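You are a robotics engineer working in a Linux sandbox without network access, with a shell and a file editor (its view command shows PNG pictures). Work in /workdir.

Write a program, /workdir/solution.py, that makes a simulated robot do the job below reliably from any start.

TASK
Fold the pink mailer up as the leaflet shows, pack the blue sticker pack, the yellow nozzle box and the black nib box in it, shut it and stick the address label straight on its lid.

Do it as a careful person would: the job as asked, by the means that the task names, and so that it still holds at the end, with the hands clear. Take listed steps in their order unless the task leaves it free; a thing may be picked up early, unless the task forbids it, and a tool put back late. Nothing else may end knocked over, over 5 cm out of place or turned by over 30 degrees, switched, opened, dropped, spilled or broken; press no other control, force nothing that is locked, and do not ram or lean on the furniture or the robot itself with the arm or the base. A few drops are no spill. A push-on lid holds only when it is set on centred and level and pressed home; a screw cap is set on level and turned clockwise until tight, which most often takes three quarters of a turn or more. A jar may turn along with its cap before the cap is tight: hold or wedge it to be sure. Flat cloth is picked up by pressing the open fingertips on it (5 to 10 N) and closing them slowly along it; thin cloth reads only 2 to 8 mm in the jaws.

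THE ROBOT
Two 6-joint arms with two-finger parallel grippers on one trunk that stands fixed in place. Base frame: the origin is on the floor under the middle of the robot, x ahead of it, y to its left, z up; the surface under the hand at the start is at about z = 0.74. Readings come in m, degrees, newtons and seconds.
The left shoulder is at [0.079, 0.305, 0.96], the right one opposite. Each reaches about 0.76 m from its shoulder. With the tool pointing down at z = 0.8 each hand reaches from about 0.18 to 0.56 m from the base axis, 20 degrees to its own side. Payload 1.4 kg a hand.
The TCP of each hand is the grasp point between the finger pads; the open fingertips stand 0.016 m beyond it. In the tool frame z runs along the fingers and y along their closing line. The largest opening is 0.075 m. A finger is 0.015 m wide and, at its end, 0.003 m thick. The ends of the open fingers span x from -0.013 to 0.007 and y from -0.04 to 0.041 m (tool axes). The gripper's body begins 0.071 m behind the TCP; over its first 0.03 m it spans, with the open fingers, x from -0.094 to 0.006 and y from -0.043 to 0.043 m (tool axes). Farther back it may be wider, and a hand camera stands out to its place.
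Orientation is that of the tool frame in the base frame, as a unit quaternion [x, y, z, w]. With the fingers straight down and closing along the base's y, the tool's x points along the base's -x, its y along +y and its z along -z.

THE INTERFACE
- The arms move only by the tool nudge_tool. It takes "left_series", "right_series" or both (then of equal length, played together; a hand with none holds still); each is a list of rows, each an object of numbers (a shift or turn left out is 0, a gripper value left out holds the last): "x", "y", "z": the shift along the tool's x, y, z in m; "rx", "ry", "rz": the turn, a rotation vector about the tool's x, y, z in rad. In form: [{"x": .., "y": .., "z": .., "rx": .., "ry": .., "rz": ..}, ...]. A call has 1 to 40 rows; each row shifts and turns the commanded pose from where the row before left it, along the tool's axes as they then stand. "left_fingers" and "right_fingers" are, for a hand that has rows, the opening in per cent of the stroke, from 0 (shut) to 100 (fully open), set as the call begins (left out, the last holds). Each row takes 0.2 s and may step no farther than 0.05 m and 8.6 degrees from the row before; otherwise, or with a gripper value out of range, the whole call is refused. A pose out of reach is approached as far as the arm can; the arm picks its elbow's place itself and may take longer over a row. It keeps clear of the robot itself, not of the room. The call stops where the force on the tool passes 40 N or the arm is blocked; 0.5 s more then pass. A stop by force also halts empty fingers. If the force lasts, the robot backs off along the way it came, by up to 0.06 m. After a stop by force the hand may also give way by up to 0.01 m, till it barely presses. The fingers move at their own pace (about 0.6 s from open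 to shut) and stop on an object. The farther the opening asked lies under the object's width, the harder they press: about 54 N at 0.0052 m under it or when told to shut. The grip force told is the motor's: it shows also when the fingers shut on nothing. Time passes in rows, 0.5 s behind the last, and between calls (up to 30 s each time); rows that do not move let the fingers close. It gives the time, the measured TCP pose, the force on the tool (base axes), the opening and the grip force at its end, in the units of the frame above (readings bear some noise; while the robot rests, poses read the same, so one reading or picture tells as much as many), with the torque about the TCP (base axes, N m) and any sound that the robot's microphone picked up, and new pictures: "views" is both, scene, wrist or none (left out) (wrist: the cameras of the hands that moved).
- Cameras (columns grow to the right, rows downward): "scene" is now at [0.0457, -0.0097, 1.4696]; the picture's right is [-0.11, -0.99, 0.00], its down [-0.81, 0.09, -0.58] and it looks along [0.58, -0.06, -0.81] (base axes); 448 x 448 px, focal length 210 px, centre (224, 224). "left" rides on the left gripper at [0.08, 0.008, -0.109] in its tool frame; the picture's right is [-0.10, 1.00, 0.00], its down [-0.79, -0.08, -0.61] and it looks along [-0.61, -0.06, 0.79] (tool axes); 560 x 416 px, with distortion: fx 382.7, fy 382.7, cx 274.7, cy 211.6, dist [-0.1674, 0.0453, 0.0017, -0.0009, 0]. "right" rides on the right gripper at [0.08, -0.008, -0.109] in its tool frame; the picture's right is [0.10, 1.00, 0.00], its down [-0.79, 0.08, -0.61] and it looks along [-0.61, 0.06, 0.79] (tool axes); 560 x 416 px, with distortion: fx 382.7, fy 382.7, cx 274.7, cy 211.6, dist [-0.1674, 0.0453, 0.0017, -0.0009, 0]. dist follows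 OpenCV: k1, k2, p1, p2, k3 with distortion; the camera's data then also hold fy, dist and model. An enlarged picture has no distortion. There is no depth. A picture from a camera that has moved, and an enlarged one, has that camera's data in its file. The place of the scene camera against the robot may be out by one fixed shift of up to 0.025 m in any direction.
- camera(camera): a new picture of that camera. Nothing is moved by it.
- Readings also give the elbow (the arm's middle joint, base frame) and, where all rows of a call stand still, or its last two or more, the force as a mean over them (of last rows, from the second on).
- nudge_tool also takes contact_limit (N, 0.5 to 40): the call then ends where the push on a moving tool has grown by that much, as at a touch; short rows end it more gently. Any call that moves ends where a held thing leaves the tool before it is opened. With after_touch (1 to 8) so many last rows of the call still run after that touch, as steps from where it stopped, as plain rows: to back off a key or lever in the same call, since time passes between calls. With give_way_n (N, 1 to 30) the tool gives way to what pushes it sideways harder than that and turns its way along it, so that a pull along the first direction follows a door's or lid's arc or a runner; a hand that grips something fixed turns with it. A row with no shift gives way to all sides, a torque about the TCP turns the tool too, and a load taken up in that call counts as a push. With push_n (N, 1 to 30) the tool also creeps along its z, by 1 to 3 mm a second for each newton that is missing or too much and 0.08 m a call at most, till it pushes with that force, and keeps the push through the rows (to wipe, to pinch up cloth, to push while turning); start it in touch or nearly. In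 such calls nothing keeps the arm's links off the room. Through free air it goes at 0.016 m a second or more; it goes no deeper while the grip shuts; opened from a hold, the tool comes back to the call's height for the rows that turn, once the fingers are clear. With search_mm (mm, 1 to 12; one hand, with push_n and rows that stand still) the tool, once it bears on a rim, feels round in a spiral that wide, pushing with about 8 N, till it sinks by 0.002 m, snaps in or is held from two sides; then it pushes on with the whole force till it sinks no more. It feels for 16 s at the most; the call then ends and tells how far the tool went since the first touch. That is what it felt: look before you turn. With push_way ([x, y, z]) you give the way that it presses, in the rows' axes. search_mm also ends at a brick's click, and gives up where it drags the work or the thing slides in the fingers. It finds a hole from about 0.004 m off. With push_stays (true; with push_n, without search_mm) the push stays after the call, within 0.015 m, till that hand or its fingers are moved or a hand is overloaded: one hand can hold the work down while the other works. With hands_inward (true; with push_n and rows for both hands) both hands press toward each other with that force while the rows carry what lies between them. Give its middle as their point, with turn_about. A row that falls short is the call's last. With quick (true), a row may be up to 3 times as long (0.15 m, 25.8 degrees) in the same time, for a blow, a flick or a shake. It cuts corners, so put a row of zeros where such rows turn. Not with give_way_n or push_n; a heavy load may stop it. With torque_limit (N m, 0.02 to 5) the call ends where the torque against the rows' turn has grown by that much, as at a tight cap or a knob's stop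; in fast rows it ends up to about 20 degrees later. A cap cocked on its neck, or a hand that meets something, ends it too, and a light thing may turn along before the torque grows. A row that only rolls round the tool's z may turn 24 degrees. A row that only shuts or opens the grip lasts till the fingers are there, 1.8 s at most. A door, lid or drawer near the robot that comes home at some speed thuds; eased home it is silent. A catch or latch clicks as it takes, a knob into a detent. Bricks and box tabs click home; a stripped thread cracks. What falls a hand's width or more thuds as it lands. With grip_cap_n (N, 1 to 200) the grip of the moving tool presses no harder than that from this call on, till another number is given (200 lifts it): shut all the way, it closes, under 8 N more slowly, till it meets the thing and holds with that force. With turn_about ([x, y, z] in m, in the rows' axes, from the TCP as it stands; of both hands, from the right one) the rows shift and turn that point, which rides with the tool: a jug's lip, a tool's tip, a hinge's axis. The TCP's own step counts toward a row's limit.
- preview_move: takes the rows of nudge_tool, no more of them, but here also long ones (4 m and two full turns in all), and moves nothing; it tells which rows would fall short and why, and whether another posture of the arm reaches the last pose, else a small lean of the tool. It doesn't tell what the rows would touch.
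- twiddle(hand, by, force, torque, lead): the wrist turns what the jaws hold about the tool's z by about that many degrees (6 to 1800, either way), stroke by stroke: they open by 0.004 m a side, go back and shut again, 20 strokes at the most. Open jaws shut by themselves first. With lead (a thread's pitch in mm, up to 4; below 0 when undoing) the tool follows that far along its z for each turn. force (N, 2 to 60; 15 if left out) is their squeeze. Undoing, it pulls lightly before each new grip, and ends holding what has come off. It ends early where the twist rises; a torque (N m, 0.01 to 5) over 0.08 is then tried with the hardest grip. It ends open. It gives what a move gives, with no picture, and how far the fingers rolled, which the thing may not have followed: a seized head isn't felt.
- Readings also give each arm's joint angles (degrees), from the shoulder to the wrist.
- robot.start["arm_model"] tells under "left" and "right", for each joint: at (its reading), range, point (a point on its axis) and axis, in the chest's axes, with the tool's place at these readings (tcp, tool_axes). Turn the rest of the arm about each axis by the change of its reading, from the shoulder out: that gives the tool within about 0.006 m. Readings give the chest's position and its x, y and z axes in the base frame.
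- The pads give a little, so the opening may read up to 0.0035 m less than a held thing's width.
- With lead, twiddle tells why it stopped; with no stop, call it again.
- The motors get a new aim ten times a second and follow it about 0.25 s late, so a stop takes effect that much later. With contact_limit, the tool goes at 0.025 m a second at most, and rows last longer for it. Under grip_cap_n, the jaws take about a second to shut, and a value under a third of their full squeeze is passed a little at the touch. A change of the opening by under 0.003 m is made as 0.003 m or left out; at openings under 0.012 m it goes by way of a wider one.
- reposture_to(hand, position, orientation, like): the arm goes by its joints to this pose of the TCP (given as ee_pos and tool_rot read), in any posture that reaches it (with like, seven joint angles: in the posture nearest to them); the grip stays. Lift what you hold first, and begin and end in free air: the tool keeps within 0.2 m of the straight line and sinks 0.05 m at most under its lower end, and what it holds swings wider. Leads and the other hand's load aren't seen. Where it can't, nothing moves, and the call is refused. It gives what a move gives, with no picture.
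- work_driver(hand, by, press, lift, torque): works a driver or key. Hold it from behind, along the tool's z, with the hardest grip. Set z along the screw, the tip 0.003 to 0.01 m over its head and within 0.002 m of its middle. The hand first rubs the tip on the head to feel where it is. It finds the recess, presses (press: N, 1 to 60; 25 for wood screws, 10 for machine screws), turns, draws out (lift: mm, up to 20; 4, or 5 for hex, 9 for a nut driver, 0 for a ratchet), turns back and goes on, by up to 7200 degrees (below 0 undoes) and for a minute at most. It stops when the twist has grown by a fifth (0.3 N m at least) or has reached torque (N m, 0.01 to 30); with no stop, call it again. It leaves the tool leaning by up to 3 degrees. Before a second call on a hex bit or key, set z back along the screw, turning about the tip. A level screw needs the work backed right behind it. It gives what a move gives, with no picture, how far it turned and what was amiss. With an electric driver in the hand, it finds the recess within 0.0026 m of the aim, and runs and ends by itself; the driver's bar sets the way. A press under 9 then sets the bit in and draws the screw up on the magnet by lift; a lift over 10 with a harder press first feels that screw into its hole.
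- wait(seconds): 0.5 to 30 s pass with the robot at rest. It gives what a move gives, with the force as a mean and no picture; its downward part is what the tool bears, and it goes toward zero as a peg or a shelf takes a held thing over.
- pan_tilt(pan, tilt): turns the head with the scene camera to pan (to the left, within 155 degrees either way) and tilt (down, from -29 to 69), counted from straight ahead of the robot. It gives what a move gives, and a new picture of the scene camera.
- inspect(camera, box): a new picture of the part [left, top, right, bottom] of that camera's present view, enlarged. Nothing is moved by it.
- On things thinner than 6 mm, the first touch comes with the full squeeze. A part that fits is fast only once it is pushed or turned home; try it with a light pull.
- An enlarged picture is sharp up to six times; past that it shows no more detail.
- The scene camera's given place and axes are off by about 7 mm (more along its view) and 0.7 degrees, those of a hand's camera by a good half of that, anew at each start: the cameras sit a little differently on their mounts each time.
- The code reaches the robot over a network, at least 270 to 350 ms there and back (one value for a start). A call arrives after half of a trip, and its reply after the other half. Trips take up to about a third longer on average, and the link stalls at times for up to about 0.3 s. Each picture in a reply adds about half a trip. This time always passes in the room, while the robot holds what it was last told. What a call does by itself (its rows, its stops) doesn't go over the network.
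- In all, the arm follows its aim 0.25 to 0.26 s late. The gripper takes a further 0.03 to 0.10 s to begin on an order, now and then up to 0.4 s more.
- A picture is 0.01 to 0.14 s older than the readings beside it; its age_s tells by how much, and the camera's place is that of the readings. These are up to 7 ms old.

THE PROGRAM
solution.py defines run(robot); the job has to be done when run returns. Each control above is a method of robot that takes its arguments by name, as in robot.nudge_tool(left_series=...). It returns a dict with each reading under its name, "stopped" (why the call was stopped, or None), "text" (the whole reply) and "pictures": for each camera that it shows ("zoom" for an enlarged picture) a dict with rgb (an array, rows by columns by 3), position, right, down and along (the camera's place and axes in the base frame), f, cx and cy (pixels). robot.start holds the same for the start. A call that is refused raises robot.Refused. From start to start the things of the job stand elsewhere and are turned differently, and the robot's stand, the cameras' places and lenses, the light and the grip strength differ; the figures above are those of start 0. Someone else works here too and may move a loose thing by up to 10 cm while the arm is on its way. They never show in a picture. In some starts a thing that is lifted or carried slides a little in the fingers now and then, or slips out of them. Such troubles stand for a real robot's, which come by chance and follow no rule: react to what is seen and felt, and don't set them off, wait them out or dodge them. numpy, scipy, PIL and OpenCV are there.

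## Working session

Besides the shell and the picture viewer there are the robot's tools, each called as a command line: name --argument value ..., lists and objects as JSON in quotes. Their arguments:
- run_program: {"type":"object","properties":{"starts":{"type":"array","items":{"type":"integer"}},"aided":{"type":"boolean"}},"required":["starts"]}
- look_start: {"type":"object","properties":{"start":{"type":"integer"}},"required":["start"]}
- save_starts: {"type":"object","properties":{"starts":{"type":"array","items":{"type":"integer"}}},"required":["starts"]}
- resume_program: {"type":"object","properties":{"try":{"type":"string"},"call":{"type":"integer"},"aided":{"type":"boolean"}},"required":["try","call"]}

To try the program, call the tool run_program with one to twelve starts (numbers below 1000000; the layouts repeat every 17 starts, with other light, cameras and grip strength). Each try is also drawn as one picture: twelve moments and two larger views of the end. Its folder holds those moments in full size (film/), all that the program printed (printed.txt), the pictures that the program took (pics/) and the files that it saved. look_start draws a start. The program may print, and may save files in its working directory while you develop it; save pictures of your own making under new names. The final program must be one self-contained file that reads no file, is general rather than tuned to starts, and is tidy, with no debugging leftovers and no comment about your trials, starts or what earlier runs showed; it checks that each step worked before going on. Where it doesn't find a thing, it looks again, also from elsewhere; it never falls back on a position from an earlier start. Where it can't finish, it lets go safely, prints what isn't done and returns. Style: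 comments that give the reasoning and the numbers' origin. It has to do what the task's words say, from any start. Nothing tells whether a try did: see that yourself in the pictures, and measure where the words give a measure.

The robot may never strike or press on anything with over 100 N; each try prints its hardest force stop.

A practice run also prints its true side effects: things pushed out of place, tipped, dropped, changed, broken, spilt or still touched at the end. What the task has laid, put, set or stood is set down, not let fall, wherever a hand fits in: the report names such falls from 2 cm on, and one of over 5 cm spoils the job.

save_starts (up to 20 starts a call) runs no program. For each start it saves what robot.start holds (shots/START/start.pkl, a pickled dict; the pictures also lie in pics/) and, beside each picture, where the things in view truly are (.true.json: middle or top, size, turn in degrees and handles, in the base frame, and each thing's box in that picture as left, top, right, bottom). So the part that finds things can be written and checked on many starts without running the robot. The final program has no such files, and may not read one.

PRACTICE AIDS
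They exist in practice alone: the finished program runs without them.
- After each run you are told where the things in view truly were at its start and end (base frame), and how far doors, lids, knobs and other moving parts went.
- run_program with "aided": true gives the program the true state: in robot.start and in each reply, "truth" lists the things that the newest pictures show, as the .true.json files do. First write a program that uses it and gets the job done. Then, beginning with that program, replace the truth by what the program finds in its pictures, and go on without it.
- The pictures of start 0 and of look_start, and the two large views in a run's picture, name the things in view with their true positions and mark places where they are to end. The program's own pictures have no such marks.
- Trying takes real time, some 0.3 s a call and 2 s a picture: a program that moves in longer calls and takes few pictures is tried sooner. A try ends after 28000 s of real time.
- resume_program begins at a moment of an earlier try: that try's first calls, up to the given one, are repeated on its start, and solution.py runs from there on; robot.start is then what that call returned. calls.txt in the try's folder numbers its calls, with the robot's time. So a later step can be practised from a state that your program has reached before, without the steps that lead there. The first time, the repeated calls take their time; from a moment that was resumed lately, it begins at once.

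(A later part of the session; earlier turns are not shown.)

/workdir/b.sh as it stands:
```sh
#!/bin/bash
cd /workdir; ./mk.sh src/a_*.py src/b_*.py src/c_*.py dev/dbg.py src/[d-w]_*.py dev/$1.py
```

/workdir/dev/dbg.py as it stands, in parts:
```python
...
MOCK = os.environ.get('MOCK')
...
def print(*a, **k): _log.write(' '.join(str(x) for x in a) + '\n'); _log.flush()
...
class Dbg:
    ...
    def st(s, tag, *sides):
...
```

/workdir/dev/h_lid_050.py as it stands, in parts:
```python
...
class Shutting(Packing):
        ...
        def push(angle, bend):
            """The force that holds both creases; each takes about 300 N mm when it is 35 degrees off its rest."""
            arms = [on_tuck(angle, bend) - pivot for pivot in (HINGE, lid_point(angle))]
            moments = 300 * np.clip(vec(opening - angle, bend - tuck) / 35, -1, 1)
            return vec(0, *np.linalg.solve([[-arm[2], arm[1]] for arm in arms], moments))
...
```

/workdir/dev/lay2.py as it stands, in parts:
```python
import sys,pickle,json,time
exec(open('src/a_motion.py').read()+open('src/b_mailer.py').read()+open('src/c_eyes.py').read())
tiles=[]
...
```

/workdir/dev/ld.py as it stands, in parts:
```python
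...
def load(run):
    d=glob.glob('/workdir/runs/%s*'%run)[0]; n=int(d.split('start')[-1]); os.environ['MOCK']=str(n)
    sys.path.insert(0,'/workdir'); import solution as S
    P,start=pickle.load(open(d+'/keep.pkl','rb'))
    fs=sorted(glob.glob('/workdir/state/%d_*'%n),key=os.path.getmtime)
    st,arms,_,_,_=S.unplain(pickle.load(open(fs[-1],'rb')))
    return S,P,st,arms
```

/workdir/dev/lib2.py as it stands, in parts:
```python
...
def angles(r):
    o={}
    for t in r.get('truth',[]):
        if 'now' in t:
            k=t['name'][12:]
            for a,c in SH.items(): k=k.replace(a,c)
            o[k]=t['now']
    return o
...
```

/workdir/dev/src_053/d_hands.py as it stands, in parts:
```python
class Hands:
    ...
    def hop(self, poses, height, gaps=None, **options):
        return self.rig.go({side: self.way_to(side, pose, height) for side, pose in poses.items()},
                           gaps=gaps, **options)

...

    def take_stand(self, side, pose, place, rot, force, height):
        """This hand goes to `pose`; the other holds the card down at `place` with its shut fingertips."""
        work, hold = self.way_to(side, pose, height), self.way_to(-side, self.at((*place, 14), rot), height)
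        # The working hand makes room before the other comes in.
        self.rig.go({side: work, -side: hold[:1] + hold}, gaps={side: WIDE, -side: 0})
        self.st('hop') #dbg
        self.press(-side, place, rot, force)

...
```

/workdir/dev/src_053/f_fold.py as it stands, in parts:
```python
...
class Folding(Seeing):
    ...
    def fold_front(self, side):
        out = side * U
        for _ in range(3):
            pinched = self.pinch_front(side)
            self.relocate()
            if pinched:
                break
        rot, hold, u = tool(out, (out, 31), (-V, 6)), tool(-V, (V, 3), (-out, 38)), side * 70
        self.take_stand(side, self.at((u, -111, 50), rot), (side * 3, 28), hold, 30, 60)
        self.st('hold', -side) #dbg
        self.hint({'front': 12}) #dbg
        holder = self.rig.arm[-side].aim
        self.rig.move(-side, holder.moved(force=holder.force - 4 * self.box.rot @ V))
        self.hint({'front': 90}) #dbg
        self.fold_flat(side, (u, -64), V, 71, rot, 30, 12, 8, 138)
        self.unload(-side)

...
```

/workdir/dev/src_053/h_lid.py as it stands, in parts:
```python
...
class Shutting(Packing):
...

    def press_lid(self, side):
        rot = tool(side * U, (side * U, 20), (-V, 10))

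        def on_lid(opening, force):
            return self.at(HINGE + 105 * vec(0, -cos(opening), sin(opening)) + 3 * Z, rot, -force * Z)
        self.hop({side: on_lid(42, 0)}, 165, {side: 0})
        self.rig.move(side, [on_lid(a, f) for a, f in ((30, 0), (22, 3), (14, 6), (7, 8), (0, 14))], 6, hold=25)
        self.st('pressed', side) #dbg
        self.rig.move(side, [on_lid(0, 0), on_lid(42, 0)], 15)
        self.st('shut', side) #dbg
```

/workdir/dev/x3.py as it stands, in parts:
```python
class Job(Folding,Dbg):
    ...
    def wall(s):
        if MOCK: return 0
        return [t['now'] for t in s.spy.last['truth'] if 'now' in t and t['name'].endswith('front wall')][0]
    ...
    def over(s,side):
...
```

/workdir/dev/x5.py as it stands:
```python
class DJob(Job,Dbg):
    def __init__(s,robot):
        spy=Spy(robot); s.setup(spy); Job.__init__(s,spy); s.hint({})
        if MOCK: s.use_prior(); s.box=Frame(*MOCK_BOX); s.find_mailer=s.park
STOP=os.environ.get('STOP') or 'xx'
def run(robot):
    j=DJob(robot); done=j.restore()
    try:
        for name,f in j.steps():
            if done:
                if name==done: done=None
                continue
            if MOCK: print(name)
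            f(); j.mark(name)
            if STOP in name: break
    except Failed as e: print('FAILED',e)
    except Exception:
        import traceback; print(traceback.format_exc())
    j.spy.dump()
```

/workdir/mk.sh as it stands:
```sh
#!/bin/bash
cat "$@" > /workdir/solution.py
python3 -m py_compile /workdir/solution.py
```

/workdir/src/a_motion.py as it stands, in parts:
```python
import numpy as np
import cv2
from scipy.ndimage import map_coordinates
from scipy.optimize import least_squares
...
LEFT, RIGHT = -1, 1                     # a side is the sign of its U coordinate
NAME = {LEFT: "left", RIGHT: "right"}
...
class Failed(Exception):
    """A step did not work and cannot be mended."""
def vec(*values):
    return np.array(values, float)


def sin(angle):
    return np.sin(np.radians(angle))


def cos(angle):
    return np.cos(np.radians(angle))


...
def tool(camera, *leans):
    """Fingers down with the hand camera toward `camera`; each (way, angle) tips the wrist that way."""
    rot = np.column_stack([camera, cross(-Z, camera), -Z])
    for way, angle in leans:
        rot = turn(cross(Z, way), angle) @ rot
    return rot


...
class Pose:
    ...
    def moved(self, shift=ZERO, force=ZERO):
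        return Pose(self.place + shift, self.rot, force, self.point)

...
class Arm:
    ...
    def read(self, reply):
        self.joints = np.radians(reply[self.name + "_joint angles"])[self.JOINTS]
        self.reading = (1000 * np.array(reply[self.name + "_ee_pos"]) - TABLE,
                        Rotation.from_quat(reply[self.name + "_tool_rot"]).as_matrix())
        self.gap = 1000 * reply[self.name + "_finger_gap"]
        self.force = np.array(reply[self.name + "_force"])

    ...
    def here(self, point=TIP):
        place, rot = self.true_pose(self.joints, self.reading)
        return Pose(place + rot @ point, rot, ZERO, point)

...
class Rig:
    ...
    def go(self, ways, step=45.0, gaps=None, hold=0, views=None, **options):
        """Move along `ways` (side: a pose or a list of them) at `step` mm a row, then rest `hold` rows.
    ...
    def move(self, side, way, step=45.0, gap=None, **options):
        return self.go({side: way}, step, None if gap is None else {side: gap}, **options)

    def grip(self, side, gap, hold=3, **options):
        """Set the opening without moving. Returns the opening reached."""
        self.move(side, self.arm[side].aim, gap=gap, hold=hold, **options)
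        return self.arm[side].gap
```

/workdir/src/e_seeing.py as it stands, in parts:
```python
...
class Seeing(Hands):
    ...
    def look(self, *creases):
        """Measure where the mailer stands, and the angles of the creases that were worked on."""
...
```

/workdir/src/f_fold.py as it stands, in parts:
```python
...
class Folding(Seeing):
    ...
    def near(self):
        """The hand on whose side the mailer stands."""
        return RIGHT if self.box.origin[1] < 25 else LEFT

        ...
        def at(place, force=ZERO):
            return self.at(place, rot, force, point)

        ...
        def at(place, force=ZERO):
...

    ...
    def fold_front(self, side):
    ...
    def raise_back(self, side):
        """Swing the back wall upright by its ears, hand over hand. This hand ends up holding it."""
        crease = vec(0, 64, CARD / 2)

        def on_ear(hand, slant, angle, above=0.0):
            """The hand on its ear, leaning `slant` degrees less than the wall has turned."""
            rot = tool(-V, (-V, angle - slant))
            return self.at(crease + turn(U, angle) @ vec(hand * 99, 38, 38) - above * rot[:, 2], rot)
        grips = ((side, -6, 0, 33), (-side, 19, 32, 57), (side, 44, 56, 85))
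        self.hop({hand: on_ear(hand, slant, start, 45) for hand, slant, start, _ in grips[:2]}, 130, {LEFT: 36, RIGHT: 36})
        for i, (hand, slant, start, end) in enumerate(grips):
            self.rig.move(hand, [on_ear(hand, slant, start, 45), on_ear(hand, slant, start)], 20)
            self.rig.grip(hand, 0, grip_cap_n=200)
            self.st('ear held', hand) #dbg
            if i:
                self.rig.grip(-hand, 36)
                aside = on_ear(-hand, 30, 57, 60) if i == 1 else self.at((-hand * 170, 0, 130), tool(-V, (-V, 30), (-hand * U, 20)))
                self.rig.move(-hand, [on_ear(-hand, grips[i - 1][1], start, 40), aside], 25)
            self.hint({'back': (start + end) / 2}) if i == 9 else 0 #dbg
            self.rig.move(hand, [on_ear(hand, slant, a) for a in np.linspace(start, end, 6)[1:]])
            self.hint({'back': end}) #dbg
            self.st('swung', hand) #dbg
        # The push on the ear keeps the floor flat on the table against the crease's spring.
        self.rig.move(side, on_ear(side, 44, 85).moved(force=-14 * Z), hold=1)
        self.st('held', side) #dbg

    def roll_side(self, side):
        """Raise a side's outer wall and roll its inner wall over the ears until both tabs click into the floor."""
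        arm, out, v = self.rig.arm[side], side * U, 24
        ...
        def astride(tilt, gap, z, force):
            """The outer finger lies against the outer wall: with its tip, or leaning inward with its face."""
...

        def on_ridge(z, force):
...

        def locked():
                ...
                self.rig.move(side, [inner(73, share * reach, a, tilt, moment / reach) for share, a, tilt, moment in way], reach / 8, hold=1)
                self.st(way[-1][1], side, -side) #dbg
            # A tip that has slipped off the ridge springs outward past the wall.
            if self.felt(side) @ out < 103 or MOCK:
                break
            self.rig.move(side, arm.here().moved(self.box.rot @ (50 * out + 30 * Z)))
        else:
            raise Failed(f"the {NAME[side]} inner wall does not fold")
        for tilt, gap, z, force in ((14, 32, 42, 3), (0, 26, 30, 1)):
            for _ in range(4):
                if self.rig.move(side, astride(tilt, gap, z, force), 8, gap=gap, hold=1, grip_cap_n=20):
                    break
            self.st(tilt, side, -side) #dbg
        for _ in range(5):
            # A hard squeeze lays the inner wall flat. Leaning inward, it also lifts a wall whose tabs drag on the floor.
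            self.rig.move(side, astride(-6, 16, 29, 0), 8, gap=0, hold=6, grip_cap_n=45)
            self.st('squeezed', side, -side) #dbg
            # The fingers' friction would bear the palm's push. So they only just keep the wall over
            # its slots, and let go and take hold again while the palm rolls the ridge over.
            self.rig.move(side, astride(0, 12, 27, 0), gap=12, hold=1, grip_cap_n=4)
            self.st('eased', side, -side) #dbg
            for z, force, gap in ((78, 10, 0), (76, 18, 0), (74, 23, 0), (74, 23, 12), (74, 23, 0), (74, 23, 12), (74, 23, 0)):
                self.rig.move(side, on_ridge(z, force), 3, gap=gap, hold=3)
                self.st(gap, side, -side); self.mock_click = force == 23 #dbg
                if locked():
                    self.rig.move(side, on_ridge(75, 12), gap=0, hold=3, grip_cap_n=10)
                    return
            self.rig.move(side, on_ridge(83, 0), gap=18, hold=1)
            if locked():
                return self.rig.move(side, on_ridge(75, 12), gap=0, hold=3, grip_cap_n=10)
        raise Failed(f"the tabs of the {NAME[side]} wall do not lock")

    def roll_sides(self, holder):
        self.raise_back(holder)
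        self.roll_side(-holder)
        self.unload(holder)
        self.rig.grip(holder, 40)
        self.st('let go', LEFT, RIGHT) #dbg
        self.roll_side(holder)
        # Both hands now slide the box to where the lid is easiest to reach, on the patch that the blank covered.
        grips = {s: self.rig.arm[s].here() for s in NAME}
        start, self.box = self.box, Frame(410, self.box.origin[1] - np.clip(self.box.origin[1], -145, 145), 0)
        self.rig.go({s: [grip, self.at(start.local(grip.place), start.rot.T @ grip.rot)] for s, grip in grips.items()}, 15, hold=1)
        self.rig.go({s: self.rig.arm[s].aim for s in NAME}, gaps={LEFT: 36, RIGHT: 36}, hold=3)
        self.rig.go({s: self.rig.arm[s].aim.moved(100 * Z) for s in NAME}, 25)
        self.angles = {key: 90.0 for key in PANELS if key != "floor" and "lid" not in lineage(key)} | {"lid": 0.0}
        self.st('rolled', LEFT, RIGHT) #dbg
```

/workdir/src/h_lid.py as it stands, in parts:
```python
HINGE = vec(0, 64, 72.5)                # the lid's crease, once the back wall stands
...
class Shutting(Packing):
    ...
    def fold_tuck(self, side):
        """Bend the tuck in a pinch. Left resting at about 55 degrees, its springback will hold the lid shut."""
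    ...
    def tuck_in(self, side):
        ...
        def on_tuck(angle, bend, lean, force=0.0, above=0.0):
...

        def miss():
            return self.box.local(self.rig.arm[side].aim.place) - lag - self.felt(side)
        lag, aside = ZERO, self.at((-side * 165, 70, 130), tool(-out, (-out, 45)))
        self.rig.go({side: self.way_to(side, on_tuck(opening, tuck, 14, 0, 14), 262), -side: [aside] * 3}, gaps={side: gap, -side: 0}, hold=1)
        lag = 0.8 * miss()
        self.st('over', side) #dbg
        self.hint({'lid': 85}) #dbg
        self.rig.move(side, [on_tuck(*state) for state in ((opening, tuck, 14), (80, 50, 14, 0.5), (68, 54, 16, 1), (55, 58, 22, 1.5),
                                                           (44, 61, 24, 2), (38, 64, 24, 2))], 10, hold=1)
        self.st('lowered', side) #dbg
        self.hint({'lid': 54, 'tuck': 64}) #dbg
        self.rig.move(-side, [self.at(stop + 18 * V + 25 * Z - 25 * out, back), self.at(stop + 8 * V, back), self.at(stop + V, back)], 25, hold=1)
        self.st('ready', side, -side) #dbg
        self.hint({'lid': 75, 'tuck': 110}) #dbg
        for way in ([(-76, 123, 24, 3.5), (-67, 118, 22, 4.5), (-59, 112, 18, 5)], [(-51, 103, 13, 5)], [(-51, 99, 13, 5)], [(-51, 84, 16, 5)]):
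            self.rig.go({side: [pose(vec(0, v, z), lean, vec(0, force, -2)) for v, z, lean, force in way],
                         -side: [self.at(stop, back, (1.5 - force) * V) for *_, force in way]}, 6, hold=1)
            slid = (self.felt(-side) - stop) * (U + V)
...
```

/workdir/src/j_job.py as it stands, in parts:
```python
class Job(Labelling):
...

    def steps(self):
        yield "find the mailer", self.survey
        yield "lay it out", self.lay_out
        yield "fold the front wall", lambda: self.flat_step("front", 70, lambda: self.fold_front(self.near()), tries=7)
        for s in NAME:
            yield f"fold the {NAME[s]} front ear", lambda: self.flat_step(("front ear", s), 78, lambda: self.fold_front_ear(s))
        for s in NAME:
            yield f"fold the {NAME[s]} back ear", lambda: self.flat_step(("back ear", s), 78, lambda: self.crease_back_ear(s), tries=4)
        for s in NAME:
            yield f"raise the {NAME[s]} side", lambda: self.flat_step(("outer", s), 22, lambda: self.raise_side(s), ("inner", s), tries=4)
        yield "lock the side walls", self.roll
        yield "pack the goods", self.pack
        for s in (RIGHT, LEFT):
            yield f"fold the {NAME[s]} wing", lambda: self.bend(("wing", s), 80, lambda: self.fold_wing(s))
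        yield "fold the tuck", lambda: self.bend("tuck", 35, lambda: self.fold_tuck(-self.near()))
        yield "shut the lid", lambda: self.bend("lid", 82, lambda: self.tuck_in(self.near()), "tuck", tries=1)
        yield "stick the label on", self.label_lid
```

```bash
cd /workdir && cat > dev/tab.py <<'E'
import pickle,sys,glob,numpy as np
s=lambda a:np.sin(np.radians(a)); c=lambda a:np.cos(np.radians(a))
for run in sys.argv[1:]:
    d=glob.glob('/workdir/runs/'+run+'*')[0]; print(d)
    last={}
    for cl in pickle.load(open(d+'/calls.pkl','rb')):
        r=cl['r']; T={t['name'][12:]:t['now'] for t in r.get('truth',[]) if 'now' in t}
        for sd in ('left','right'):
            if sd+'_series' not in cl['k']: continue
            try: o,t,i=[T[sd+' '+k] for k in ('outer wall','wall top','inner wall')]
            except KeyError: continue
            if o+t+i<245 or last.get(sd,0)>2: continue
            if 'click' in r['text'] or last.get(sd): last[sd]=last.get(sd,0)+1
            u=103+71.3*c(o)+6.7*c(o+t)+71*c(o+t+i); z=1.5+71.3*s(o)+6.7*s(o+t)+71*s(o+t+i)
            print(cl['n'],sd[0],'o%.1f t%.1f i%.1f  tab u%.1f z%.1f'%(o,t,i,u,z),'ask',round(cl['k'].get(sd+'_fingers',-1)*.75),'cap',cl['k'].get('grip_cap_n',''),'gap %.1f'%(1000*r[sd+'_finger_gap']),'G',r[sd+'_gripper_force'],'Fz',r[sd+'_force'][2],'CLICK'*('click' in r['text']), 'STOP'*bool(r['stopped']))
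E
python3 dev/tab.py 061 060 058
```

```text
/workdir/runs/061_start7
164 l o89.1 t77.5 i84.1  tab u74.1 z7.3 ask 26 cap 20 gap 25.3 G 1.5 Fz 4.6  
165 l o90.4 t68.2 i111.7  tab u96.6 z4.2 ask 0 cap 45 gap 10.0 G 42.5 Fz 7.1  
166 l o89.9 t69.2 i109.3  tab u94.9 z4.2 ask 12 cap 4 gap 10.5 G 1.9 Fz 0.7  
167 l o90.3 t69.3 i110.7  tab u96.7 z4.1 ask 0 cap  gap 8.5 G 37.1 Fz 20.2  
168 l o90.3 t69.4 i110.6  tab u96.7 z4.1 ask 0 cap  gap 8.5 G 36.8 Fz 27.3  
169 l o90.3 t69.5 i110.5  tab u96.7 z4.1 ask 0 cap  gap 8.5 G 36.6 Fz 26.9  
170 l o89.9 t69.2 i109.7  tab u95.4 z4.2 ask 12 cap  gap 11.8 G 0.4 Fz 9.2  STOP
172 l o90.2 t75.2 i105.0  tab u96.8 z3.5 ask 0 cap  gap 8.8 G 38.7 Fz 29.7  
173 l o89.6 t87.0 i92.7  tab u95.9 z2.2 ask 12 cap  gap 11.8 G 0.1 Fz 27.1 CLICK 
174 l o90.2 t90.2 i90.2  tab u96.8 z1.8 ask 0 cap 10 gap 9.5 G 11.9 Fz 26.8  
182 r o89.3 t98.1 i63.2  tab u73.6 z5.0 ask 26 cap 20 gap 25.7 G 2.1 Fz 4.9  
183 r o90.4 t68.8 i111.2  tab u96.7 z4.2 ask 0 cap 45 gap 9.2 G 44.0 Fz 3.2  
184 r o89.7 t70.4 i105.0  tab u91.0 z4.3 ask 12 cap 4 gap 13.0 G 4.0 Fz 4.2  
185 r o89.9 t70.2 i105.2  tab u91.0 z4.3 ask 0 cap  gap 13.0 G 5.7 Fz 14.8  
186 r o89.6 t70.6 i104.9  tab u91.1 z4.3 ask 0 cap  gap 13.0 G 5.6 Fz 24.7  
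187 r o89.8 t70.2 i105.3  tab u91.1 z4.3 ask 0 cap  gap 13.0 G 4.9 Fz 15.1  STOP
188 l o89.6 t91.2 i89.1  tab u96.7 z1.7 ask -1 cap  gap 9.2 G 11.0 Fz 22.1  
189 r o89.8 t70.2 i105.5  tab u91.4 z4.3 ask 12 cap  gap 13.0 G 3.5 Fz 16.2  STOP
191 r o89.8 t70.3 i105.4  tab u91.4 z4.3 ask 0 cap  gap 12.7 G 4.1 Fz 27.2  
192 r o89.7 t70.3 i105.5  tab u91.5 z4.3 ask 12 cap  gap 12.7 G 3.9 Fz 27.1  
193 r o89.7 t70.3 i105.5  tab u91.5 z4.3 ask 0 cap  gap 12.7 G 3.6 Fz 27.5  
194 r o89.7 t70.3 i105.4  tab u91.4 z4.3 ask 18 cap  gap 17.7 G 0.1 Fz -0.4  
195 r o90.4 t72.5 i107.7  tab u96.8 z3.8 ask 0 cap 45 gap 9.0 G 40.4 Fz 5.1  
196 r o89.7 t80.5 i98.9  tab u95.7 z2.9 ask 12 cap 4 gap 12.0 G 0.1 Fz -0.3 CLICK 
197 r o89.6 t90.3 i90.0  tab u96.7 z1.8 ask 0 cap  gap 9.5 G 7.3 Fz 29.6  
198 r o89.7 t90.3 i90.0  tab u96.7 z1.8 ask 0 cap 10 gap 9.5 G 7.4 Fz 23.7  STOP
/workdir/runs/060_start7
164 l o89.0 t77.3 i84.1  tab u73.9 z7.5 ask 26 cap 20 gap 25.3 G 1.4 Fz 4.3  
165 l o90.4 t70.0 i110.0  tab u96.7 z4.0 ask 0 cap 50 gap 10.7 G 41.0 Fz 8.4  
166 l o89.9 t70.3 i109.8  tab u96.8 z4.1 ask 0 cap 4 gap 8.8 G 27.2 Fz 1.4  
167 l o90.1 t70.3 i109.7  tab u96.7 z4.0 ask 0 cap  gap 8.8 G 27.5 Fz 22.0  
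168 l o90.2 t70.5 i109.6  tab u96.8 z4.0 ask 0 cap  gap 8.8 G 27.0 Fz 26.8  
169 l o90.1 t71.4 i108.7  tab u96.8 z3.9 ask 0 cap  gap 8.8 G 27.4 Fz 28.3  
170 l o89.8 t70.1 i108.1  tab u94.5 z4.1 ask 12 cap  gap 12.0 G 1.0 Fz 27.4  
171 l o90.1 t76.2 i104.1  tab u96.9 z3.4 ask 0 cap  gap 8.8 G 32.1 Fz 25.8  
172 l o89.6 t81.8 i97.6  tab u95.6 z2.8 ask 18 cap  gap 17.7 G 0.0 Fz -2.5 CLICK 
173 l o90.4 t81.5 i98.9  tab u96.9 z2.7 ask 0 cap 50 gap 9.2 G 51.5 Fz 6.9  
174 l o89.7 t81.5 i98.8  tab u96.8 z2.8 ask 0 cap 4 gap 9.5 G 4.2 Fz -2.8  
184 r o89.2 t98.1 i62.3  tab u72.6 z5.4 ask 26 cap 20 gap 25.7 G 2.1 Fz 3.5  
185 r o90.4 t70.4 i109.6  tab u96.7 z4.0 ask 0 cap 50 gap 10.5 G 42.4 Fz 8.2  
186 r o89.7 t80.1 i100.1  tab u96.7 z3.0 ask 0 cap 4 gap 9.5 G 3.7 Fz -0.3 CLICK 
187 r o89.7 t84.0 i96.3  tab u96.7 z2.5 ask 0 cap  gap 9.5 G 2.9 Fz 18.0  
188 r o89.8 t90.2 i90.1  tab u96.7 z1.8 ask 0 cap 10 gap 9.2 G 10.5 Fz 27.2  
/workdir/runs/058_start7
164 l o89.0 t78.9 i85.4  tab u77.3 z6.2 ask 26 cap 20 gap 25.5 G 1.0 Fz 2.6  
165 l o90.4 t74.2 i96.4  tab u84.9 z4.5 ask 0 cap 10 gap 18.7 G 7.1 Fz 1.5  
166 l o89.4 t74.0 i98.6  tab u87.4 z4.4 ask 0 cap  gap 16.0 G 9.2 Fz 17.3  
167 l o89.4 t74.0 i98.6  tab u87.4 z4.4 ask 0 cap  gap 16.0 G 8.9 Fz 25.0  
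168 l o89.4 t74.0 i98.7  tab u87.6 z4.4 ask 0 cap  gap 15.8 G 8.3 Fz 27.5  
169 l o89.4 t74.5 i98.0  tab u87.3 z4.4 ask 19 cap  gap 18.7 G 0.7 Fz 26.7  
170 l o89.3 t74.7 i97.6  tab u87.1 z4.4 ask 19 cap  gap 18.7 G 0.5 Fz 25.9  
171 l o89.4 t75.2 i96.9  tab u86.8 z4.4 ask 19 cap  gap 19.0 G 0.8 Fz 26.4  
172 l o90.3 t69.6 i110.5  tab u96.8 z4.1 ask 0 cap 35 gap 8.8 G 32.9 Fz 13.3  
173 l o90.1 t69.7 i110.4  tab u96.8 z4.1 ask 0 cap  gap 8.5 G 33.1 Fz 17.0  
174 l o90.2 t69.7 i110.3  tab u96.7 z4.1 ask 0 cap  gap 8.5 G 33.0 Fz 25.8  
175 l o90.1 t69.9 i110.1  tab u96.7 z4.1 ask 0 cap  gap 8.5 G 32.5 Fz 26.8  
176 l o90.2 t69.4 i109.2  tab u95.0 z4.2 ask 12 cap  gap 11.8 G 1.1 Fz 26.7  
177 l o90.3 t69.2 i109.4  tab u95.0 z4.2 ask 12 cap  gap 12.0 G 1.5 Fz 27.6  
178 l o90.3 t69.2 i109.4  tab u95.0 z4.2 ask 12 cap  gap 11.8 G 0.9 Fz 26.9  
179 l o90.3 t70.0 i110.0  tab u96.7 z4.1 ask 0 cap 20 gap 8.8 G 26.9 Fz 14.7  
180 l o90.0 t70.1 i109.9  tab u96.7 z4.1 ask 0 cap  gap 8.8 G 26.1 Fz 16.9  
181 l o90.2 t70.3 i109.8  tab u96.8 z4.0 ask 0 cap  gap 8.8 G 26.2 Fz 24.6  
182 l o90.3 t70.4 i109.7  tab u96.8 z4.0 ask 0 cap  gap 8.8 G 26.3 Fz 26.6  
183 l o89.7 t82.5 i96.8  tab u95.5 z2.7 ask 12 cap  gap 11.8 G 0.9 Fz 26.4 CLICK 
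184 l o89.7 t85.6 i94.7  tab u96.7 z2.3 ask 0 cap 10 gap 9.2 G 9.6 Fz 14.2  
192 r o89.2 t98.1 i64.0  tab u74.6 z4.7 ask 26 cap 20 gap 25.7 G 3.9 Fz 9.4  
193 r o89.2 t96.6 i65.9  tab u75.0 z4.7 ask 0 cap 10 gap 25.5 G 10.0 Fz 8.1  
194 l o89.7 t85.8 i94.6  tab u96.8 z2.3 ask -1 cap  gap 9.2 G 9.9 Fz 14.5  
194 r o89.2 t96.4 i66.3  tab u75.3 z4.7 ask 0 cap  gap 25.0 G 7.7 Fz 12.9  
195 r o89.2 t96.2 i66.5  tab u75.3 z4.7 ask 0 cap  gap 25.3 G 8.5 Fz 23.6  
196 r o89.2 t96.0 i66.7  tab u75.3 z4.7 ask 0 cap  gap 25.3 G 8.2 Fz 25.1  
197 r o89.6 t98.4 i62.2  tab u72.8 z5.1 ask 28 cap  gap 28.0 G 0.0 Fz 25.1  
198 r o89.6 t98.4 i62.2  tab u72.8 z5.1 ask 28 cap  gap 28.0 G 0.2 Fz 24.5  
199 r o89.5 t98.4 i62.2  tab u72.8 z5.1 ask 28 cap  gap 28.0 G 0.2 Fz 24.9  
200 r o89.3 t89.0 i76.2  tab u78.2 z4.6 ask 0 cap 35 gap 22.2 G 32.6 Fz 14.1  
201 r o89.1 t87.0 i79.2  tab u79.4 z4.6 ask 0 cap  gap 21.5 G 32.2 Fz 15.8  
202 r o89.1 t86.4 i80.1  tab u79.8 z4.5 ask 0 cap  gap 21.0 G 30.8 Fz 26.5  
203 r o89.1 t85.8 i81.0  tab u80.1 z4.5 ask 0 cap  gap 21.0 G 34.5 Fz 35.1  
204 r o89.1 t85.9 i80.8  tab u80.0 z4.5 ask 24 cap  gap 24.0 G 0.3 Fz 28.4  
205 r o89.1 t86.2 i80.4  tab u79.9 z4.5 ask 24 cap  gap 24.0 G 0.0 Fz 28.8  
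206 r o89.1 t86.5 i79.9  tab u79.7 z4.6 ask 24 cap  gap 24.0 G 1.0 Fz 27.9  
207 r o90.1 t82.6 i84.0  tab u79.9 z4.6 ask 0 cap 20 gap 21.3 G 17.6 Fz 7.8  
208 r o89.8 t82.6 i84.5  tab u80.5 z4.5 ask 0 cap  gap 20.8 G 16.0 Fz 10.5  
209 r o89.3 t83.8 i83.5  tab u80.8 z4.5 ask 0 cap  gap 20.8 G 16.6 Fz 24.8  
210 r o89.2 t84.0 i83.3  tab u80.8 z4.5 ask 0 cap  gap 20.8 G 17.1 Fz 30.3  
211 r o89.1 t85.2 i82.0  tab u80.6 z4.5 ask 24 cap  gap 23.5 G 0.0 Fz 25.2  
212 r o89.1 t85.9 i80.9  tab u80.1 z4.5 ask 24 cap  gap 23.5 G 0.1 Fz 24.7  
213 r o89.1 t86.7 i79.8  tab u79.8 z4.5 ask 24 cap  gap 23.5 G 0.1 Fz 23.4  
```

```bash
cd /workdir && python3 - <<'E'
import re
p='src/f_fold.py'; s=open(p).read()
a=s.index("        for _ in range(5):\n            # A hard squeeze"); b=s.index("        raise Failed(f\"the tabs of the")
s=s[:a]+'''        for gap in (9.5, 9.0, 9.8, 8.6, 9.4, 9.0):
            # A hard squeeze lays the inner wall flat. Leaning inward, it also lifts a wall whose tabs drag on the floor.
            self.rig.move(side, astride(-6, 16, 29, 0), 8, gap=0, hold=6, grip_cap_n=45)
            self.st('squeezed', side, -side) #dbg
            # The fingers' friction would bear the palm's push. So they open to just under the 9.7 mm of the
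            # three layers, which keeps the tabs over their slots, while the palm rolls the ridge over.
            self.rig.move(side, astride(0, gap, 29, 0), gap=gap, hold=1)
            self.st('eased', side, -side) #dbg
            for z, force in ((78, 10), (76, 18)):
                self.rig.move(side, on_ridge(z, force), 3, hold=3)
                self.st(force, side, -side); self.mock_click = force == 18 #dbg
            if locked():
                return self.rig.move(side, on_ridge(76, 9), gap=7, hold=2)
            self.rig.move(side, on_ridge(83, 0), gap=18, hold=1)
'''+s[b:]
open(p,'w').write(s)
E
sed -i "s/^STOP=.*/STOP=os.environ.get('STOP') or 'lock'/" dev/x5.py && ./b.sh x5
```

```text
(no output)
```

resume_program --try "055_start7" --call 143 --aided true

```text
start 7: the program ran to its end; ended at 511 s after 62 calls; force stops 0; side effects: none; picture: runs/062_start7/film.png
truly, at the start (base frame, m): pink mailer middle [0.413, -0.044, 0.741], turned -105.0 degrees; blue sticker pack middle [0.563, -0.487, 0.756], turned 86.0 degrees; pink mailer inside top [0.417, -0.046, 0.743], turned -105.0 degrees; yellow nozzle box middle [0.478, -0.48, 0.756], turned 86.0 degrees; black nib box middle [0.648, -0.494, 0.756], turned 86.0 degrees; address label middle [0.404, 0.274, 0.815], turned -82.0 degrees; pink mailer right inner wall middle [0.356, -0.253, 0.741], turned to 0.0 degrees (shut 90.0, open 0.0); label feeder middle [0.442, 0.279, 0.777], turned -82.0 degrees; pink mailer right wall top middle [0.366, -0.216, 0.741], turned to 0.0 degrees (shut 90.0, open 0.0); pink mailer right front ear middle [0.284, -0.143, 0.741], turned to -0.0 degrees (shut 90.0, open 0.0); pink mailer right outer wall middle [0.377,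 -0.179, 0.741], turned to 0.0 degrees (shut 90.0, open 0.0); pink mailer right back ear middle [0.474, -0.194, 0.741], turned to 0.0 degrees (shut 90.0, open 0.0); pink mailer left inner wall middle [0.469, 0.164, 0.741], turned to 0.0 degrees (shut 90.0, open 0.0); pink mailer left front ear middle [0.352, 0.105, 0.741], turned to -0.0 degrees (shut 90.0, open 0.0); pink mailer front wall middle [0.317, -0.019, 0.741], turned to 0.0 degrees (shut 90.0, open 0.0); pink mailer left wall top middle [0.459, 0.127, 0.741], turned to 0.0 degrees (shut 90.0, open 0.0)
truly, at the end (base frame, m): pink mailer middle [0.404, -0.013, 0.741], turned -91.0 degrees; blue sticker pack middle [0.563, -0.487, 0.756], turned 86.0 degrees; pink mailer inside top [0.408, -0.013, 0.743], turned -91.0 degrees; yellow nozzle box middle [0.478, -0.48, 0.756], turned 86.0 degrees; black nib box middle [0.648, -0.494, 0.756], turned 86.0 degrees; address label middle [0.404, 0.274, 0.815], turned -82.0 degrees; label feeder middle [0.442, 0.279, 0.777], turned -82.0 degrees; order goods board middle [0.563, -0.487, 0.744], turned 86.0 degrees
truly, parts that move: pink mailer right inner wall turns from 90 (shut) to 0 (open) degrees: 0 at the start, 0 to 104.2 on the way, 92.1 at the end; pink mailer right wall top turns from 90 (shut) to 0 (open) degrees: 0 at the start, 0 to 98.2 on the way, 87.3 at the end; pink mailer right front ear turns from 90 (shut) to 0 (open) degrees: -0 at the start, -0 to 93.4 on the way, 89.6 at the end; pink mailer right outer wall turns from 90 (shut) to 0 (open) degrees: 0 at the start, 0 to 90.4 on the way, 89.6 at the end; pink mailer right back ear turns from 90 (shut) to 0 (open) degrees: 0 at the start, 0 to 94.9 on the way, 89.6 at the end; pink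 mailer left inner wall turns from 90 (shut) to 0 (open) degrees: 0 at the start, 0 to 113.8 on the way, 98.5 at the end; pink mailer left front ear turns from 90 (shut) to 0 (open) degrees: -0 at the start, -0 to 95.8 on the way, 89.6 at the end; pink mailer front wall turns from 90 (shut) to 0 (open) degrees: 0 at the start, 0 to 87.7 on the way, 87.7 at the end
```

```bash
cd /workdir && python3 dev/tab.py 062 && grep -A30 -E '\]0 ' runs/062*/log.txt | cut -c1-150 | head -40
```

```text
/workdir/runs/062_start7
164 l o89.0 t76.2 i85.2  tab u73.9 z7.6 ask 26 cap 20 gap 25.5 G 0.9 Fz 3.5  
165 l o90.4 t67.4 i112.5  tab u96.7 z4.3 ask 0 cap 45 gap 10.0 G 42.5 Fz 7.0  
166 l o90.1 t66.8 i113.1  tab u96.7 z4.4 ask 10 cap  gap 8.5 G 58.3 Fz 1.2  
167 l o90.3 t66.6 i113.3  tab u96.7 z4.4 ask -1 cap  gap 8.5 G 57.8 Fz 24.5  
168 l o90.3 t66.7 i113.2  tab u96.7 z4.4 ask -1 cap  gap 8.5 G 58.2 Fz 27.7  
169 l o89.6 t66.7 i106.6  tab u88.6 z5.0 ask 18 cap  gap 18.5 G 0.0 Fz 0.2  
170 l o90.4 t66.1 i113.8  tab u96.7 z4.5 ask 0 cap 45 gap 9.2 G 41.9 Fz 3.5  
171 l o90.0 t68.5 i111.5  tab u96.8 z4.3 ask 9 cap  gap 9.2 G 6.4 Fz -0.1  
172 l o90.1 t69.9 i110.2  tab u96.8 z4.1 ask -1 cap  gap 9.2 G 6.8 Fz 13.1  
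173 l o89.9 t73.1 i107.0  tab u96.7 z3.8 ask -1 cap  gap 9.2 G 7.1 Fz 22.6  
174 l o89.8 t75.2 i104.1  tab u95.7 z3.5 ask 18 cap  gap 18.2 G 0.0 Fz -1.4  
175 l o90.4 t70.5 i109.5  tab u96.7 z4.0 ask 0 cap 45 gap 9.2 G 38.9 Fz 3.6  
176 l o90.1 t67.0 i112.9  tab u96.7 z4.4 ask 10 cap  gap 9.5 G 2.5 Fz -1.5  
177 l o90.0 t71.3 i108.8  tab u96.8 z3.9 ask -1 cap  gap 9.5 G 2.5 Fz 14.6  
178 l o89.7 t79.9 i100.4  tab u96.8 z3.0 ask -1 cap  gap 9.5 G 2.0 Fz 19.7  
179 l o89.7 t80.2 i99.1  tab u95.5 z3.0 ask 18 cap  gap 18.5 G 0.1 Fz -1.8 CLICK 
180 l o90.3 t79.7 i100.7  tab u96.9 z3.0 ask 0 cap 45 gap 9.2 G 40.0 Fz 2.9  
181 l o89.7 t79.4 i100.8  tab u96.7 z3.1 ask 9 cap  gap 9.5 G 7.2 Fz -3.6  
192 r o89.3 t98.2 i62.2  tab u72.6 z5.3 ask 26 cap 20 gap 25.7 G 1.3 Fz 0.4  STOP
194 r o89.3 t98.2 i62.3  tab u72.7 z5.3 ask 26 cap 20 gap 25.7 G 2.2 Fz -1.3  
195 r o90.4 t88.4 i75.5  tab u76.6 z4.6 ask 0 cap 45 gap 22.0 G 34.6 Fz 7.5  
196 r o90.3 t70.2 i104.2  tab u89.8 z4.3 ask 10 cap  gap 12.7 G 28.5 Fz 0.4  
197 r o89.9 t81.7 i98.5  tab u96.6 z2.8 ask -1 cap  gap 9.5 G 1.9 Fz 1.8 CLICK STOP
199 r o89.7 t86.5 i93.8  tab u96.7 z2.2 ask -1 cap  gap 9.5 G 1.4 Fz 15.0  
200 r o89.9 t86.7 i93.7  tab u96.8 z2.2 ask 7 cap  gap 8.8 G 33.5 Fz 12.1  
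[164]0 l(-104,25,34.3)F(-3,-2,3)g26 r(103,32,40.3)F(-1,0,9)g2 Li=85 |1,3 y-1 t0
[165]squeezed l(-105,27,35.0)F(-7,-4,7)g10 r(103,32,40.1)F(1,2,8)g2 Li=112 Lo=90 Lt=67 |3,4 y-2 t0
[166]eased l(-102,27,33.9)F(2,2,1)g8 r(103,32,40.3)F(-1,0,10)g2  |3,3 y-1 t0
[167]10 l(-98,-40,86.8)F(-2,-7,24)g8 r(103,32,40.1)F(1,2,8)g2  |3,3 y-1 t0
[168]18 l(-100,-41,82.1)F(-4,-10,28)g8 r(103,32,40.1)F(-1,3,7)g2  |3,3 y-1 t0
[170]squeezed l(-104,23,30.7)F(-2,-2,3)g9 r(103,32,40.2)F(1,1,9)g2 Rbe=90 |3,3 y-2 t1
[171]eased l(-101,23,29.6)F(4,2,-0)g9 r(103,32,40.1)F(0,-0,10)g2  |4,2 y-1 t1
[172]10 l(-98,-43,81.3)F(-0,-2,13)g9 r(103,32,40.1)F(1,-0,8)g2 Li=110 Lt=70 |4,2 y-1 t0
[173]18 l(-99,-43,79.6)F(-0,-4,23)g9 r(103,32,40.1)F(0,1,9)g2 Li=107 Lt=73 |4,2 y-1 t0
[175]squeezed l(-103,23,32.0)F(-0,1,4)g9 r(103,32,40.1)F(1,-0,9)g2 Li=110 Lt=70 |4,3 y-1 t1
[176]eased l(-101,23,31.1)F(3,2,-1)g10 r(103,32,40.1)F(1,-0,10)g2 Li=113 Lt=67 |4,3 y-1 t1
[177]10 l(-98,-43,81.0)F(-1,-1,15)g10 r(104,32,40.1)F(-0,1,8)g2 Li=109 Lt=71 |4,3 y-1 t0
[178]18 l(-99,-43,79.0)F(2,-3,20)g10 r(104,32,40.0)F(1,1,9)g2 Li=100 Lt=80 |4,3 y-1 t0
  !! 179 heard: click, click
[180]squeezed l(-103,21,31.2)F(-6,-3,3)g9 r(104,32,40.0)F(1,0,9)g2  |4,3 y-1 t1
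[181]eased l(-100,21,29.8)F(4,3,-4)g10 r(103,32,40.0)F(0,0,9)g2  |5,2 y-1 t1
[182]10 l(-98,-43,80.6)F(-0,-1,12)g9 r(104,32,40.0)F(-1,1,9)g2  |5,2 y-1 t0
[183]18 l(-99,-44,79.1)F(-1,-4,22)g9 r(104,32,40.0)F(-0,1,8)g2  |5,2 y-1 t0
[186]letgo l(-97,-44,80.1)F(-2,-3,14)g9 r(101,34,41.9)F(1,-1,0)g40  |5,2 y-1 t0
[187]ready r(230,25,64.7)F(1,0,1)g44 l(-97,-43,80.2)F(-1,-3,15)g9 fW=88 |5,2 y-1 t0
[188]up r(103,25,106.1)F(2,2,-1)g44 l(-97,-43,80.2)F(-1,-4,14)g9 Ro=85 |5,2 y-1 t0
[189]75 r(74,22,78.0)F(-0,-3,7)g44 l(-97,-43,80.1)F(-0,-3,15)g9 Rbe=92 Ri=22 Ro=90 Rt=62 |5,2 y-1 t0
[190]120 r(81,24,54.0)F(-0,-1,4)g44 l(-97,-43,80.1)F(-1,-2,14)g9 Ri=32 Rt=98 |5,2 y-1 t0
[191]14 r(109,27,39.2)F(0,-0,-2)g31 l(-97,-43,80.1)F(-1,-3,14)g9 Rbe=90 Rfe=90 Ri=47 Ro=89 |5,2 y-1 t0
  !! 192 stopped in row 3 (right hand): the held thing left the tool; the commanded pose is now the measured one
[194]0 r(108,28,32.7)F(2,4,-1)g26 l(-98,-43,79.4)F(0,-3,22)g9 Ri=62 |5,2 y-1 t0
[195]squeezed r(104,30,33.3)F(7,-2,7)g22 l(-98,-43,79.1)F(-1,-4,22)g9 Rbe=93 Rfe=93 Ri=76 Ro=90 Rt=88 |5,3 y-1 t0
[196]eased r(105,30,33.6)F(1,4,0)g13 l(-98,-43,79.1)F(-2,-5,22)g9 Rbe=90 Rfe=90 Ri=104 Rt=70 |5,3 y-1 t0
  !! 197 heard: click, click
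  !! 197 stopped in row 6 (right hand): the held thing left the tool; the commanded pose is now the measured one
[197]10 r(103,30,24.6)F(1,-1,2)g10 l(-96,24,23.7)F(-2,-1,4)g9 Ri=98 Rt=82 |5,4 y-1 t0
[199]18 r(102,-39,78.6)F(1,3,15)g10 l(-98,-41,79.1)F(0,-3,22)g9 Ri=94 Rt=86 |5,3 y-1 t0
[203]rolled l(-97,24,117.2)F(0,-1,-2)g36 r(104,26,118.7)F(0,-0,-3)g36 Li=98 Ri=92 |12,4 y-1 t0
[205]look  |1,-1 y-0 t0
    seen [415. -11.] y-0.9 moved [11.  5.] share 0.68
== lock the side walls: call 205 t=511
```

```bash
cd /workdir && python3 - <<'E'
p='src/f_fold.py'; s=open(p).read()
a=s.index("        for tilt, gap, z, force in ((14, 32, 42, 3), (0, 26, 30, 1)):"); b=s.index("        raise Failed(f\"the tabs of the")
s=s[:a]+'''        for tilt, gap, z, force in ((14, 32, 42, 3), (0, 26, 30, 1)):
            self.insist(side, astride(tilt, gap, z, force), 8, gap=gap, hold=1, grip_cap_n=20)
            self.st(tilt, side, -side) #dbg
        for _ in range(4):
            # A hard squeeze lays the inner wall flat. Rocking the hand frees a wall whose tabs drag on the floor.
            for tilt in (-6, 0, -8, 0):
                self.insist(side, astride(tilt, 16, 29, 0), 8, gap=0, hold=5, grip_cap_n=200)
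                self.st('squeezed', side, -side) #dbg
                if arm.gap < 11.5:
                    break
            self.insist(side, astride(0, 10, 29, 0), gap=15, hold=1)
            self.st('eased', side, -side) #dbg
            # Rolling the ridge over takes about 20 N from the palm, which the friction of a firm grip would bear
            # instead. So the fingers close to just under the 9.7 mm of the three layers, which brings the tabs
            # over their slots, and open again once the tabs are in.
            self.insist(side, astride(0, 10, 26, 0), gap=9.1, hold=2)
            self.st('light', side, -side) #dbg
            for gap in (None, 8.4, 6):
                self.insist(side, on_ridge(76, 19), 3, gap=gap, hold=3)
                self.st('palm', side, -side); self.mock_click = True #dbg
                self.insist(side, on_ridge(75.5, 19), gap=14, hold=3)
                self.st('open', side, -side) #dbg
                if locked():
                    return self.insist(side, on_ridge(76, 9), gap=5, hold=2, grip_cap_n=20)
            self.rig.move(side, on_ridge(83, 0), gap=18, hold=1)
'''+s[b:]
s=s.replace('''            self.rig.grip(hand, 0, grip_cap_n=200)
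            self.st('ear held', hand) #dbg
''','''            # A card reads 2 mm in the jaws.
            held = self.rig.grip(hand, 0, grip_cap_n=200) > 1
            held = True if MOCK else held #dbg
            self.st('ear held', hand) #dbg
            if not held:
                self.let_go()
                return False
''')
s=s.replace('''        self.st('held', side) #dbg

    def roll_side''','''        self.st('held', side) #dbg
        return True

    def roll_side''')
s=s.replace('''        self.raise_back(holder)
        self.roll_side(-holder)''','''        for _ in range(3):
            if self.raise_back(holder):
                break
            self.look("back")
        else:
            raise Failed("the back wall's ears cannot be taken")
        self.roll_side(-holder)''')
s=s.replace('''grips = ((side, -6, 0, 33), (-side, 19, 32, 57), (side, 44, 56, 85))''','''grips = ((side, -6, min(self.angles.get("back", 0), 30), 33), (-side, 19, 32, 57), (side, 44, 56, 85))''')
open(p,'w').write(s)

p='src/d_hands.py'; s=open(p).read()
s=s.replace('''    def take_stand(''','''    def insist(self, side, pose, step=45.0, **options):
        """A move with card in the fingers. Card that gives way counts as a lost hold and stops the call."""
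        return any(self.rig.move(side, pose, step, **options) for _ in range(3))

    def let_go(self):
        """End all pushes, open the fingers and draw them back out of the work."""
        arms = self.rig.arm
        self.rig.go({s: arm.here() for s, arm in arms.items()})
        self.rig.go({s: arm.aim for s, arm in arms.items()}, gaps={s: arm.gap + 25 for s, arm in arms.items()}, hold=3)
        self.rig.go({s: arm.aim.moved(60 * Z - 30 * arm.aim.rot[:, 2]) for s, arm in arms.items()}, 20)

    def take_stand(''')
open(p,'w').write(s)

p='src/h_lid.py'; s=open(p).read()
old=s[s.index("        self.rig.move(side, [on_tuck(*state) for state in"):s.index("        self.st('lowered', side)")]
s=s.replace(old,'''        # Each state is the lid's opening, the tuck's bend, the hand's lean and its push.
        states = ((80, 50, 14, 0.5), (68, 54, 16, 1), (55, 58, 22, 1.5), (44, 61, 24, 2), (38, 64, 24, 2))
        self.rig.move(side, [on_tuck(opening, tuck, 14)] + [on_tuck(a, max(bend, tuck), lean, force)
                                                            for a, bend, lean, force in states if a < max(opening, 40)], 10, hold=1)
''')
s+='''
    def press_lid(self, side):
        """Push home a lid whose tuck is already inside the front wall."""
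        rot = tool(-V, (-V, 10))
        places = [HINGE + 90 * vec(0, -cos(a), sin(a)) + 3 * Z for a in (35, 20, 10, 0)]
        self.hop({side: self.at(places[0], rot)}, 170, {side: 30})
        self.rig.move(side, [self.at(place, rot, -force * Z) for place, force in zip(places, (0, 4, 8, 14))], 6, hold=5)
        self.rig.move(side, [self.at(places[-1], rot), self.at(places[-1] + 100 * Z, rot)], 15)

    def shut_lid(self):
        # With its tuck outside the front wall the lid springs back to about 55 degrees.
        (self.press_lid if self.angles["lid"] > 68 else self.tuck_in)(self.near())
'''
open(p,'w').write(s)

p='src/i_label.py'; s=open(p).read()
s=s.replace("        u = 21\n","        u = 19\n")
open(p,'w').write(s)

p='src/j_job.py'; s=open(p).read()
a=s.index("    def steps(self):")
s=s[:a]+'''    def steps(self):
        """The leaflet's steps, each as a name and what is to be done."""
        def sides(name, crease, least, action, *others, tries=4):
            return [(name.format(NAME[s]), partial(self.flat_step, (crease, s), least, partial(action, s),
                                                   *[(other, s) for other in others], tries=tries)) for s in NAME]
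        return [
            ("find the things", self.survey),
            ("lay the blank out", self.lay_out),
            ("fold the front wall", partial(self.flat_step, "front", 70, lambda: self.fold_front(self.near()), tries=7)),
            *sides("fold the {} front ear", "front ear", 78, self.fold_front_ear),
            *sides("fold the {} back ear", "back ear", 78, self.crease_back_ear),
            *sides("raise the {} side", "outer", 22, self.raise_side, "inner"),
            ("lock the side walls", self.roll),
            ("pack the goods", self.pack),
            *[(f"fold the {NAME[s]} wing", partial(self.bend, ("wing", s), 80, partial(self.fold_wing, s)))
              for s in (RIGHT, LEFT)],
            ("fold the tuck", partial(self.bend, "tuck", 35, lambda: self.fold_tuck(-self.near()))),
            ("shut the lid", partial(self.bend, "lid", 82, self.shut_lid, "tuck", tries=4)),
            ("stick the label on", self.label_lid),
        ]
'''
open(p,'w').write(s)
p='src/a_motion.py'; s=open(p).read()
s=s.replace("import numpy as np\nimport cv2\n","from functools import partial\n\nimport cv2\nimport numpy as np\n")
open(p,'w').write(s)
E
sed -i "s/^STOP=.*/STOP=os.environ.get('STOP') or 'xx'/" dev/x5.py && ./b.sh x5 && Q=1 python3 dev/mock.py 7 376,-106,0 2>&1 | tail -32 | cut -c1-160; cat dev/mockall.sh; cat dev/ld.py
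```

```text
find the things
lay the blank out
station (array([ 200., -650.]), array([1000.,  650.])) [ 376. -106.    0.] 0.0
longer 0.0 0.0
fold the front wall
fold the left front ear
fold the right front ear
fold the left back ear
fold the right back ear
raise the left side
raise the right side
lock the side walls
pack the goods
fold the right wing
fold the left wing
fold the tuck
shut the lid
stick the label on
time 651
for a in "0 366,-52,0" "1 366,2,0" "2 366,-70,-4" "3 366,-40,0" "4 406,-10,0" "5 366,-82,0" "6 366,-178,-8" "7 366,-112,0" "8 366,-76,0" "9 370,-76,0" "10 366,-52,-4" "11 366,56,4" "12 366,-4,-4" "13 366,-28,0" "14 366,2,0" "15 366,-94,0" "16 366,-142,0"; do echo $a; done | xargs -P2 -L1 bash -c 'Q=1 python3 dev/mock.py $0 $1 > /tmp/mock_$0.txt 2>&1'
for n in $(seq 0 16); do echo "-- $n: $(awk '/^  /{printf "[%s]%s;",h,$0; next} /FAILED|Error/{print} {h=$(NF-1)" "$NF}' /tmp/mock_$n.txt)"; done
import pickle,sys,os,glob,numpy as np
def load(run):
    d=glob.glob('/workdir/runs/%s*'%run)[0]; n=int(d.split('start')[-1]); os.environ['MOCK']=str(n)
    sys.path.insert(0,'/workdir'); import solution as S
    P,start=pickle.load(open(d+'/keep.pkl','rb'))
    fs=sorted(glob.glob('/workdir/state/%d_*'%n),key=os.path.getmtime)
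    st,arms,_,_,_=S.unplain(pickle.load(open(fs[-1],'rb')))
    return S,P,st,arms
```

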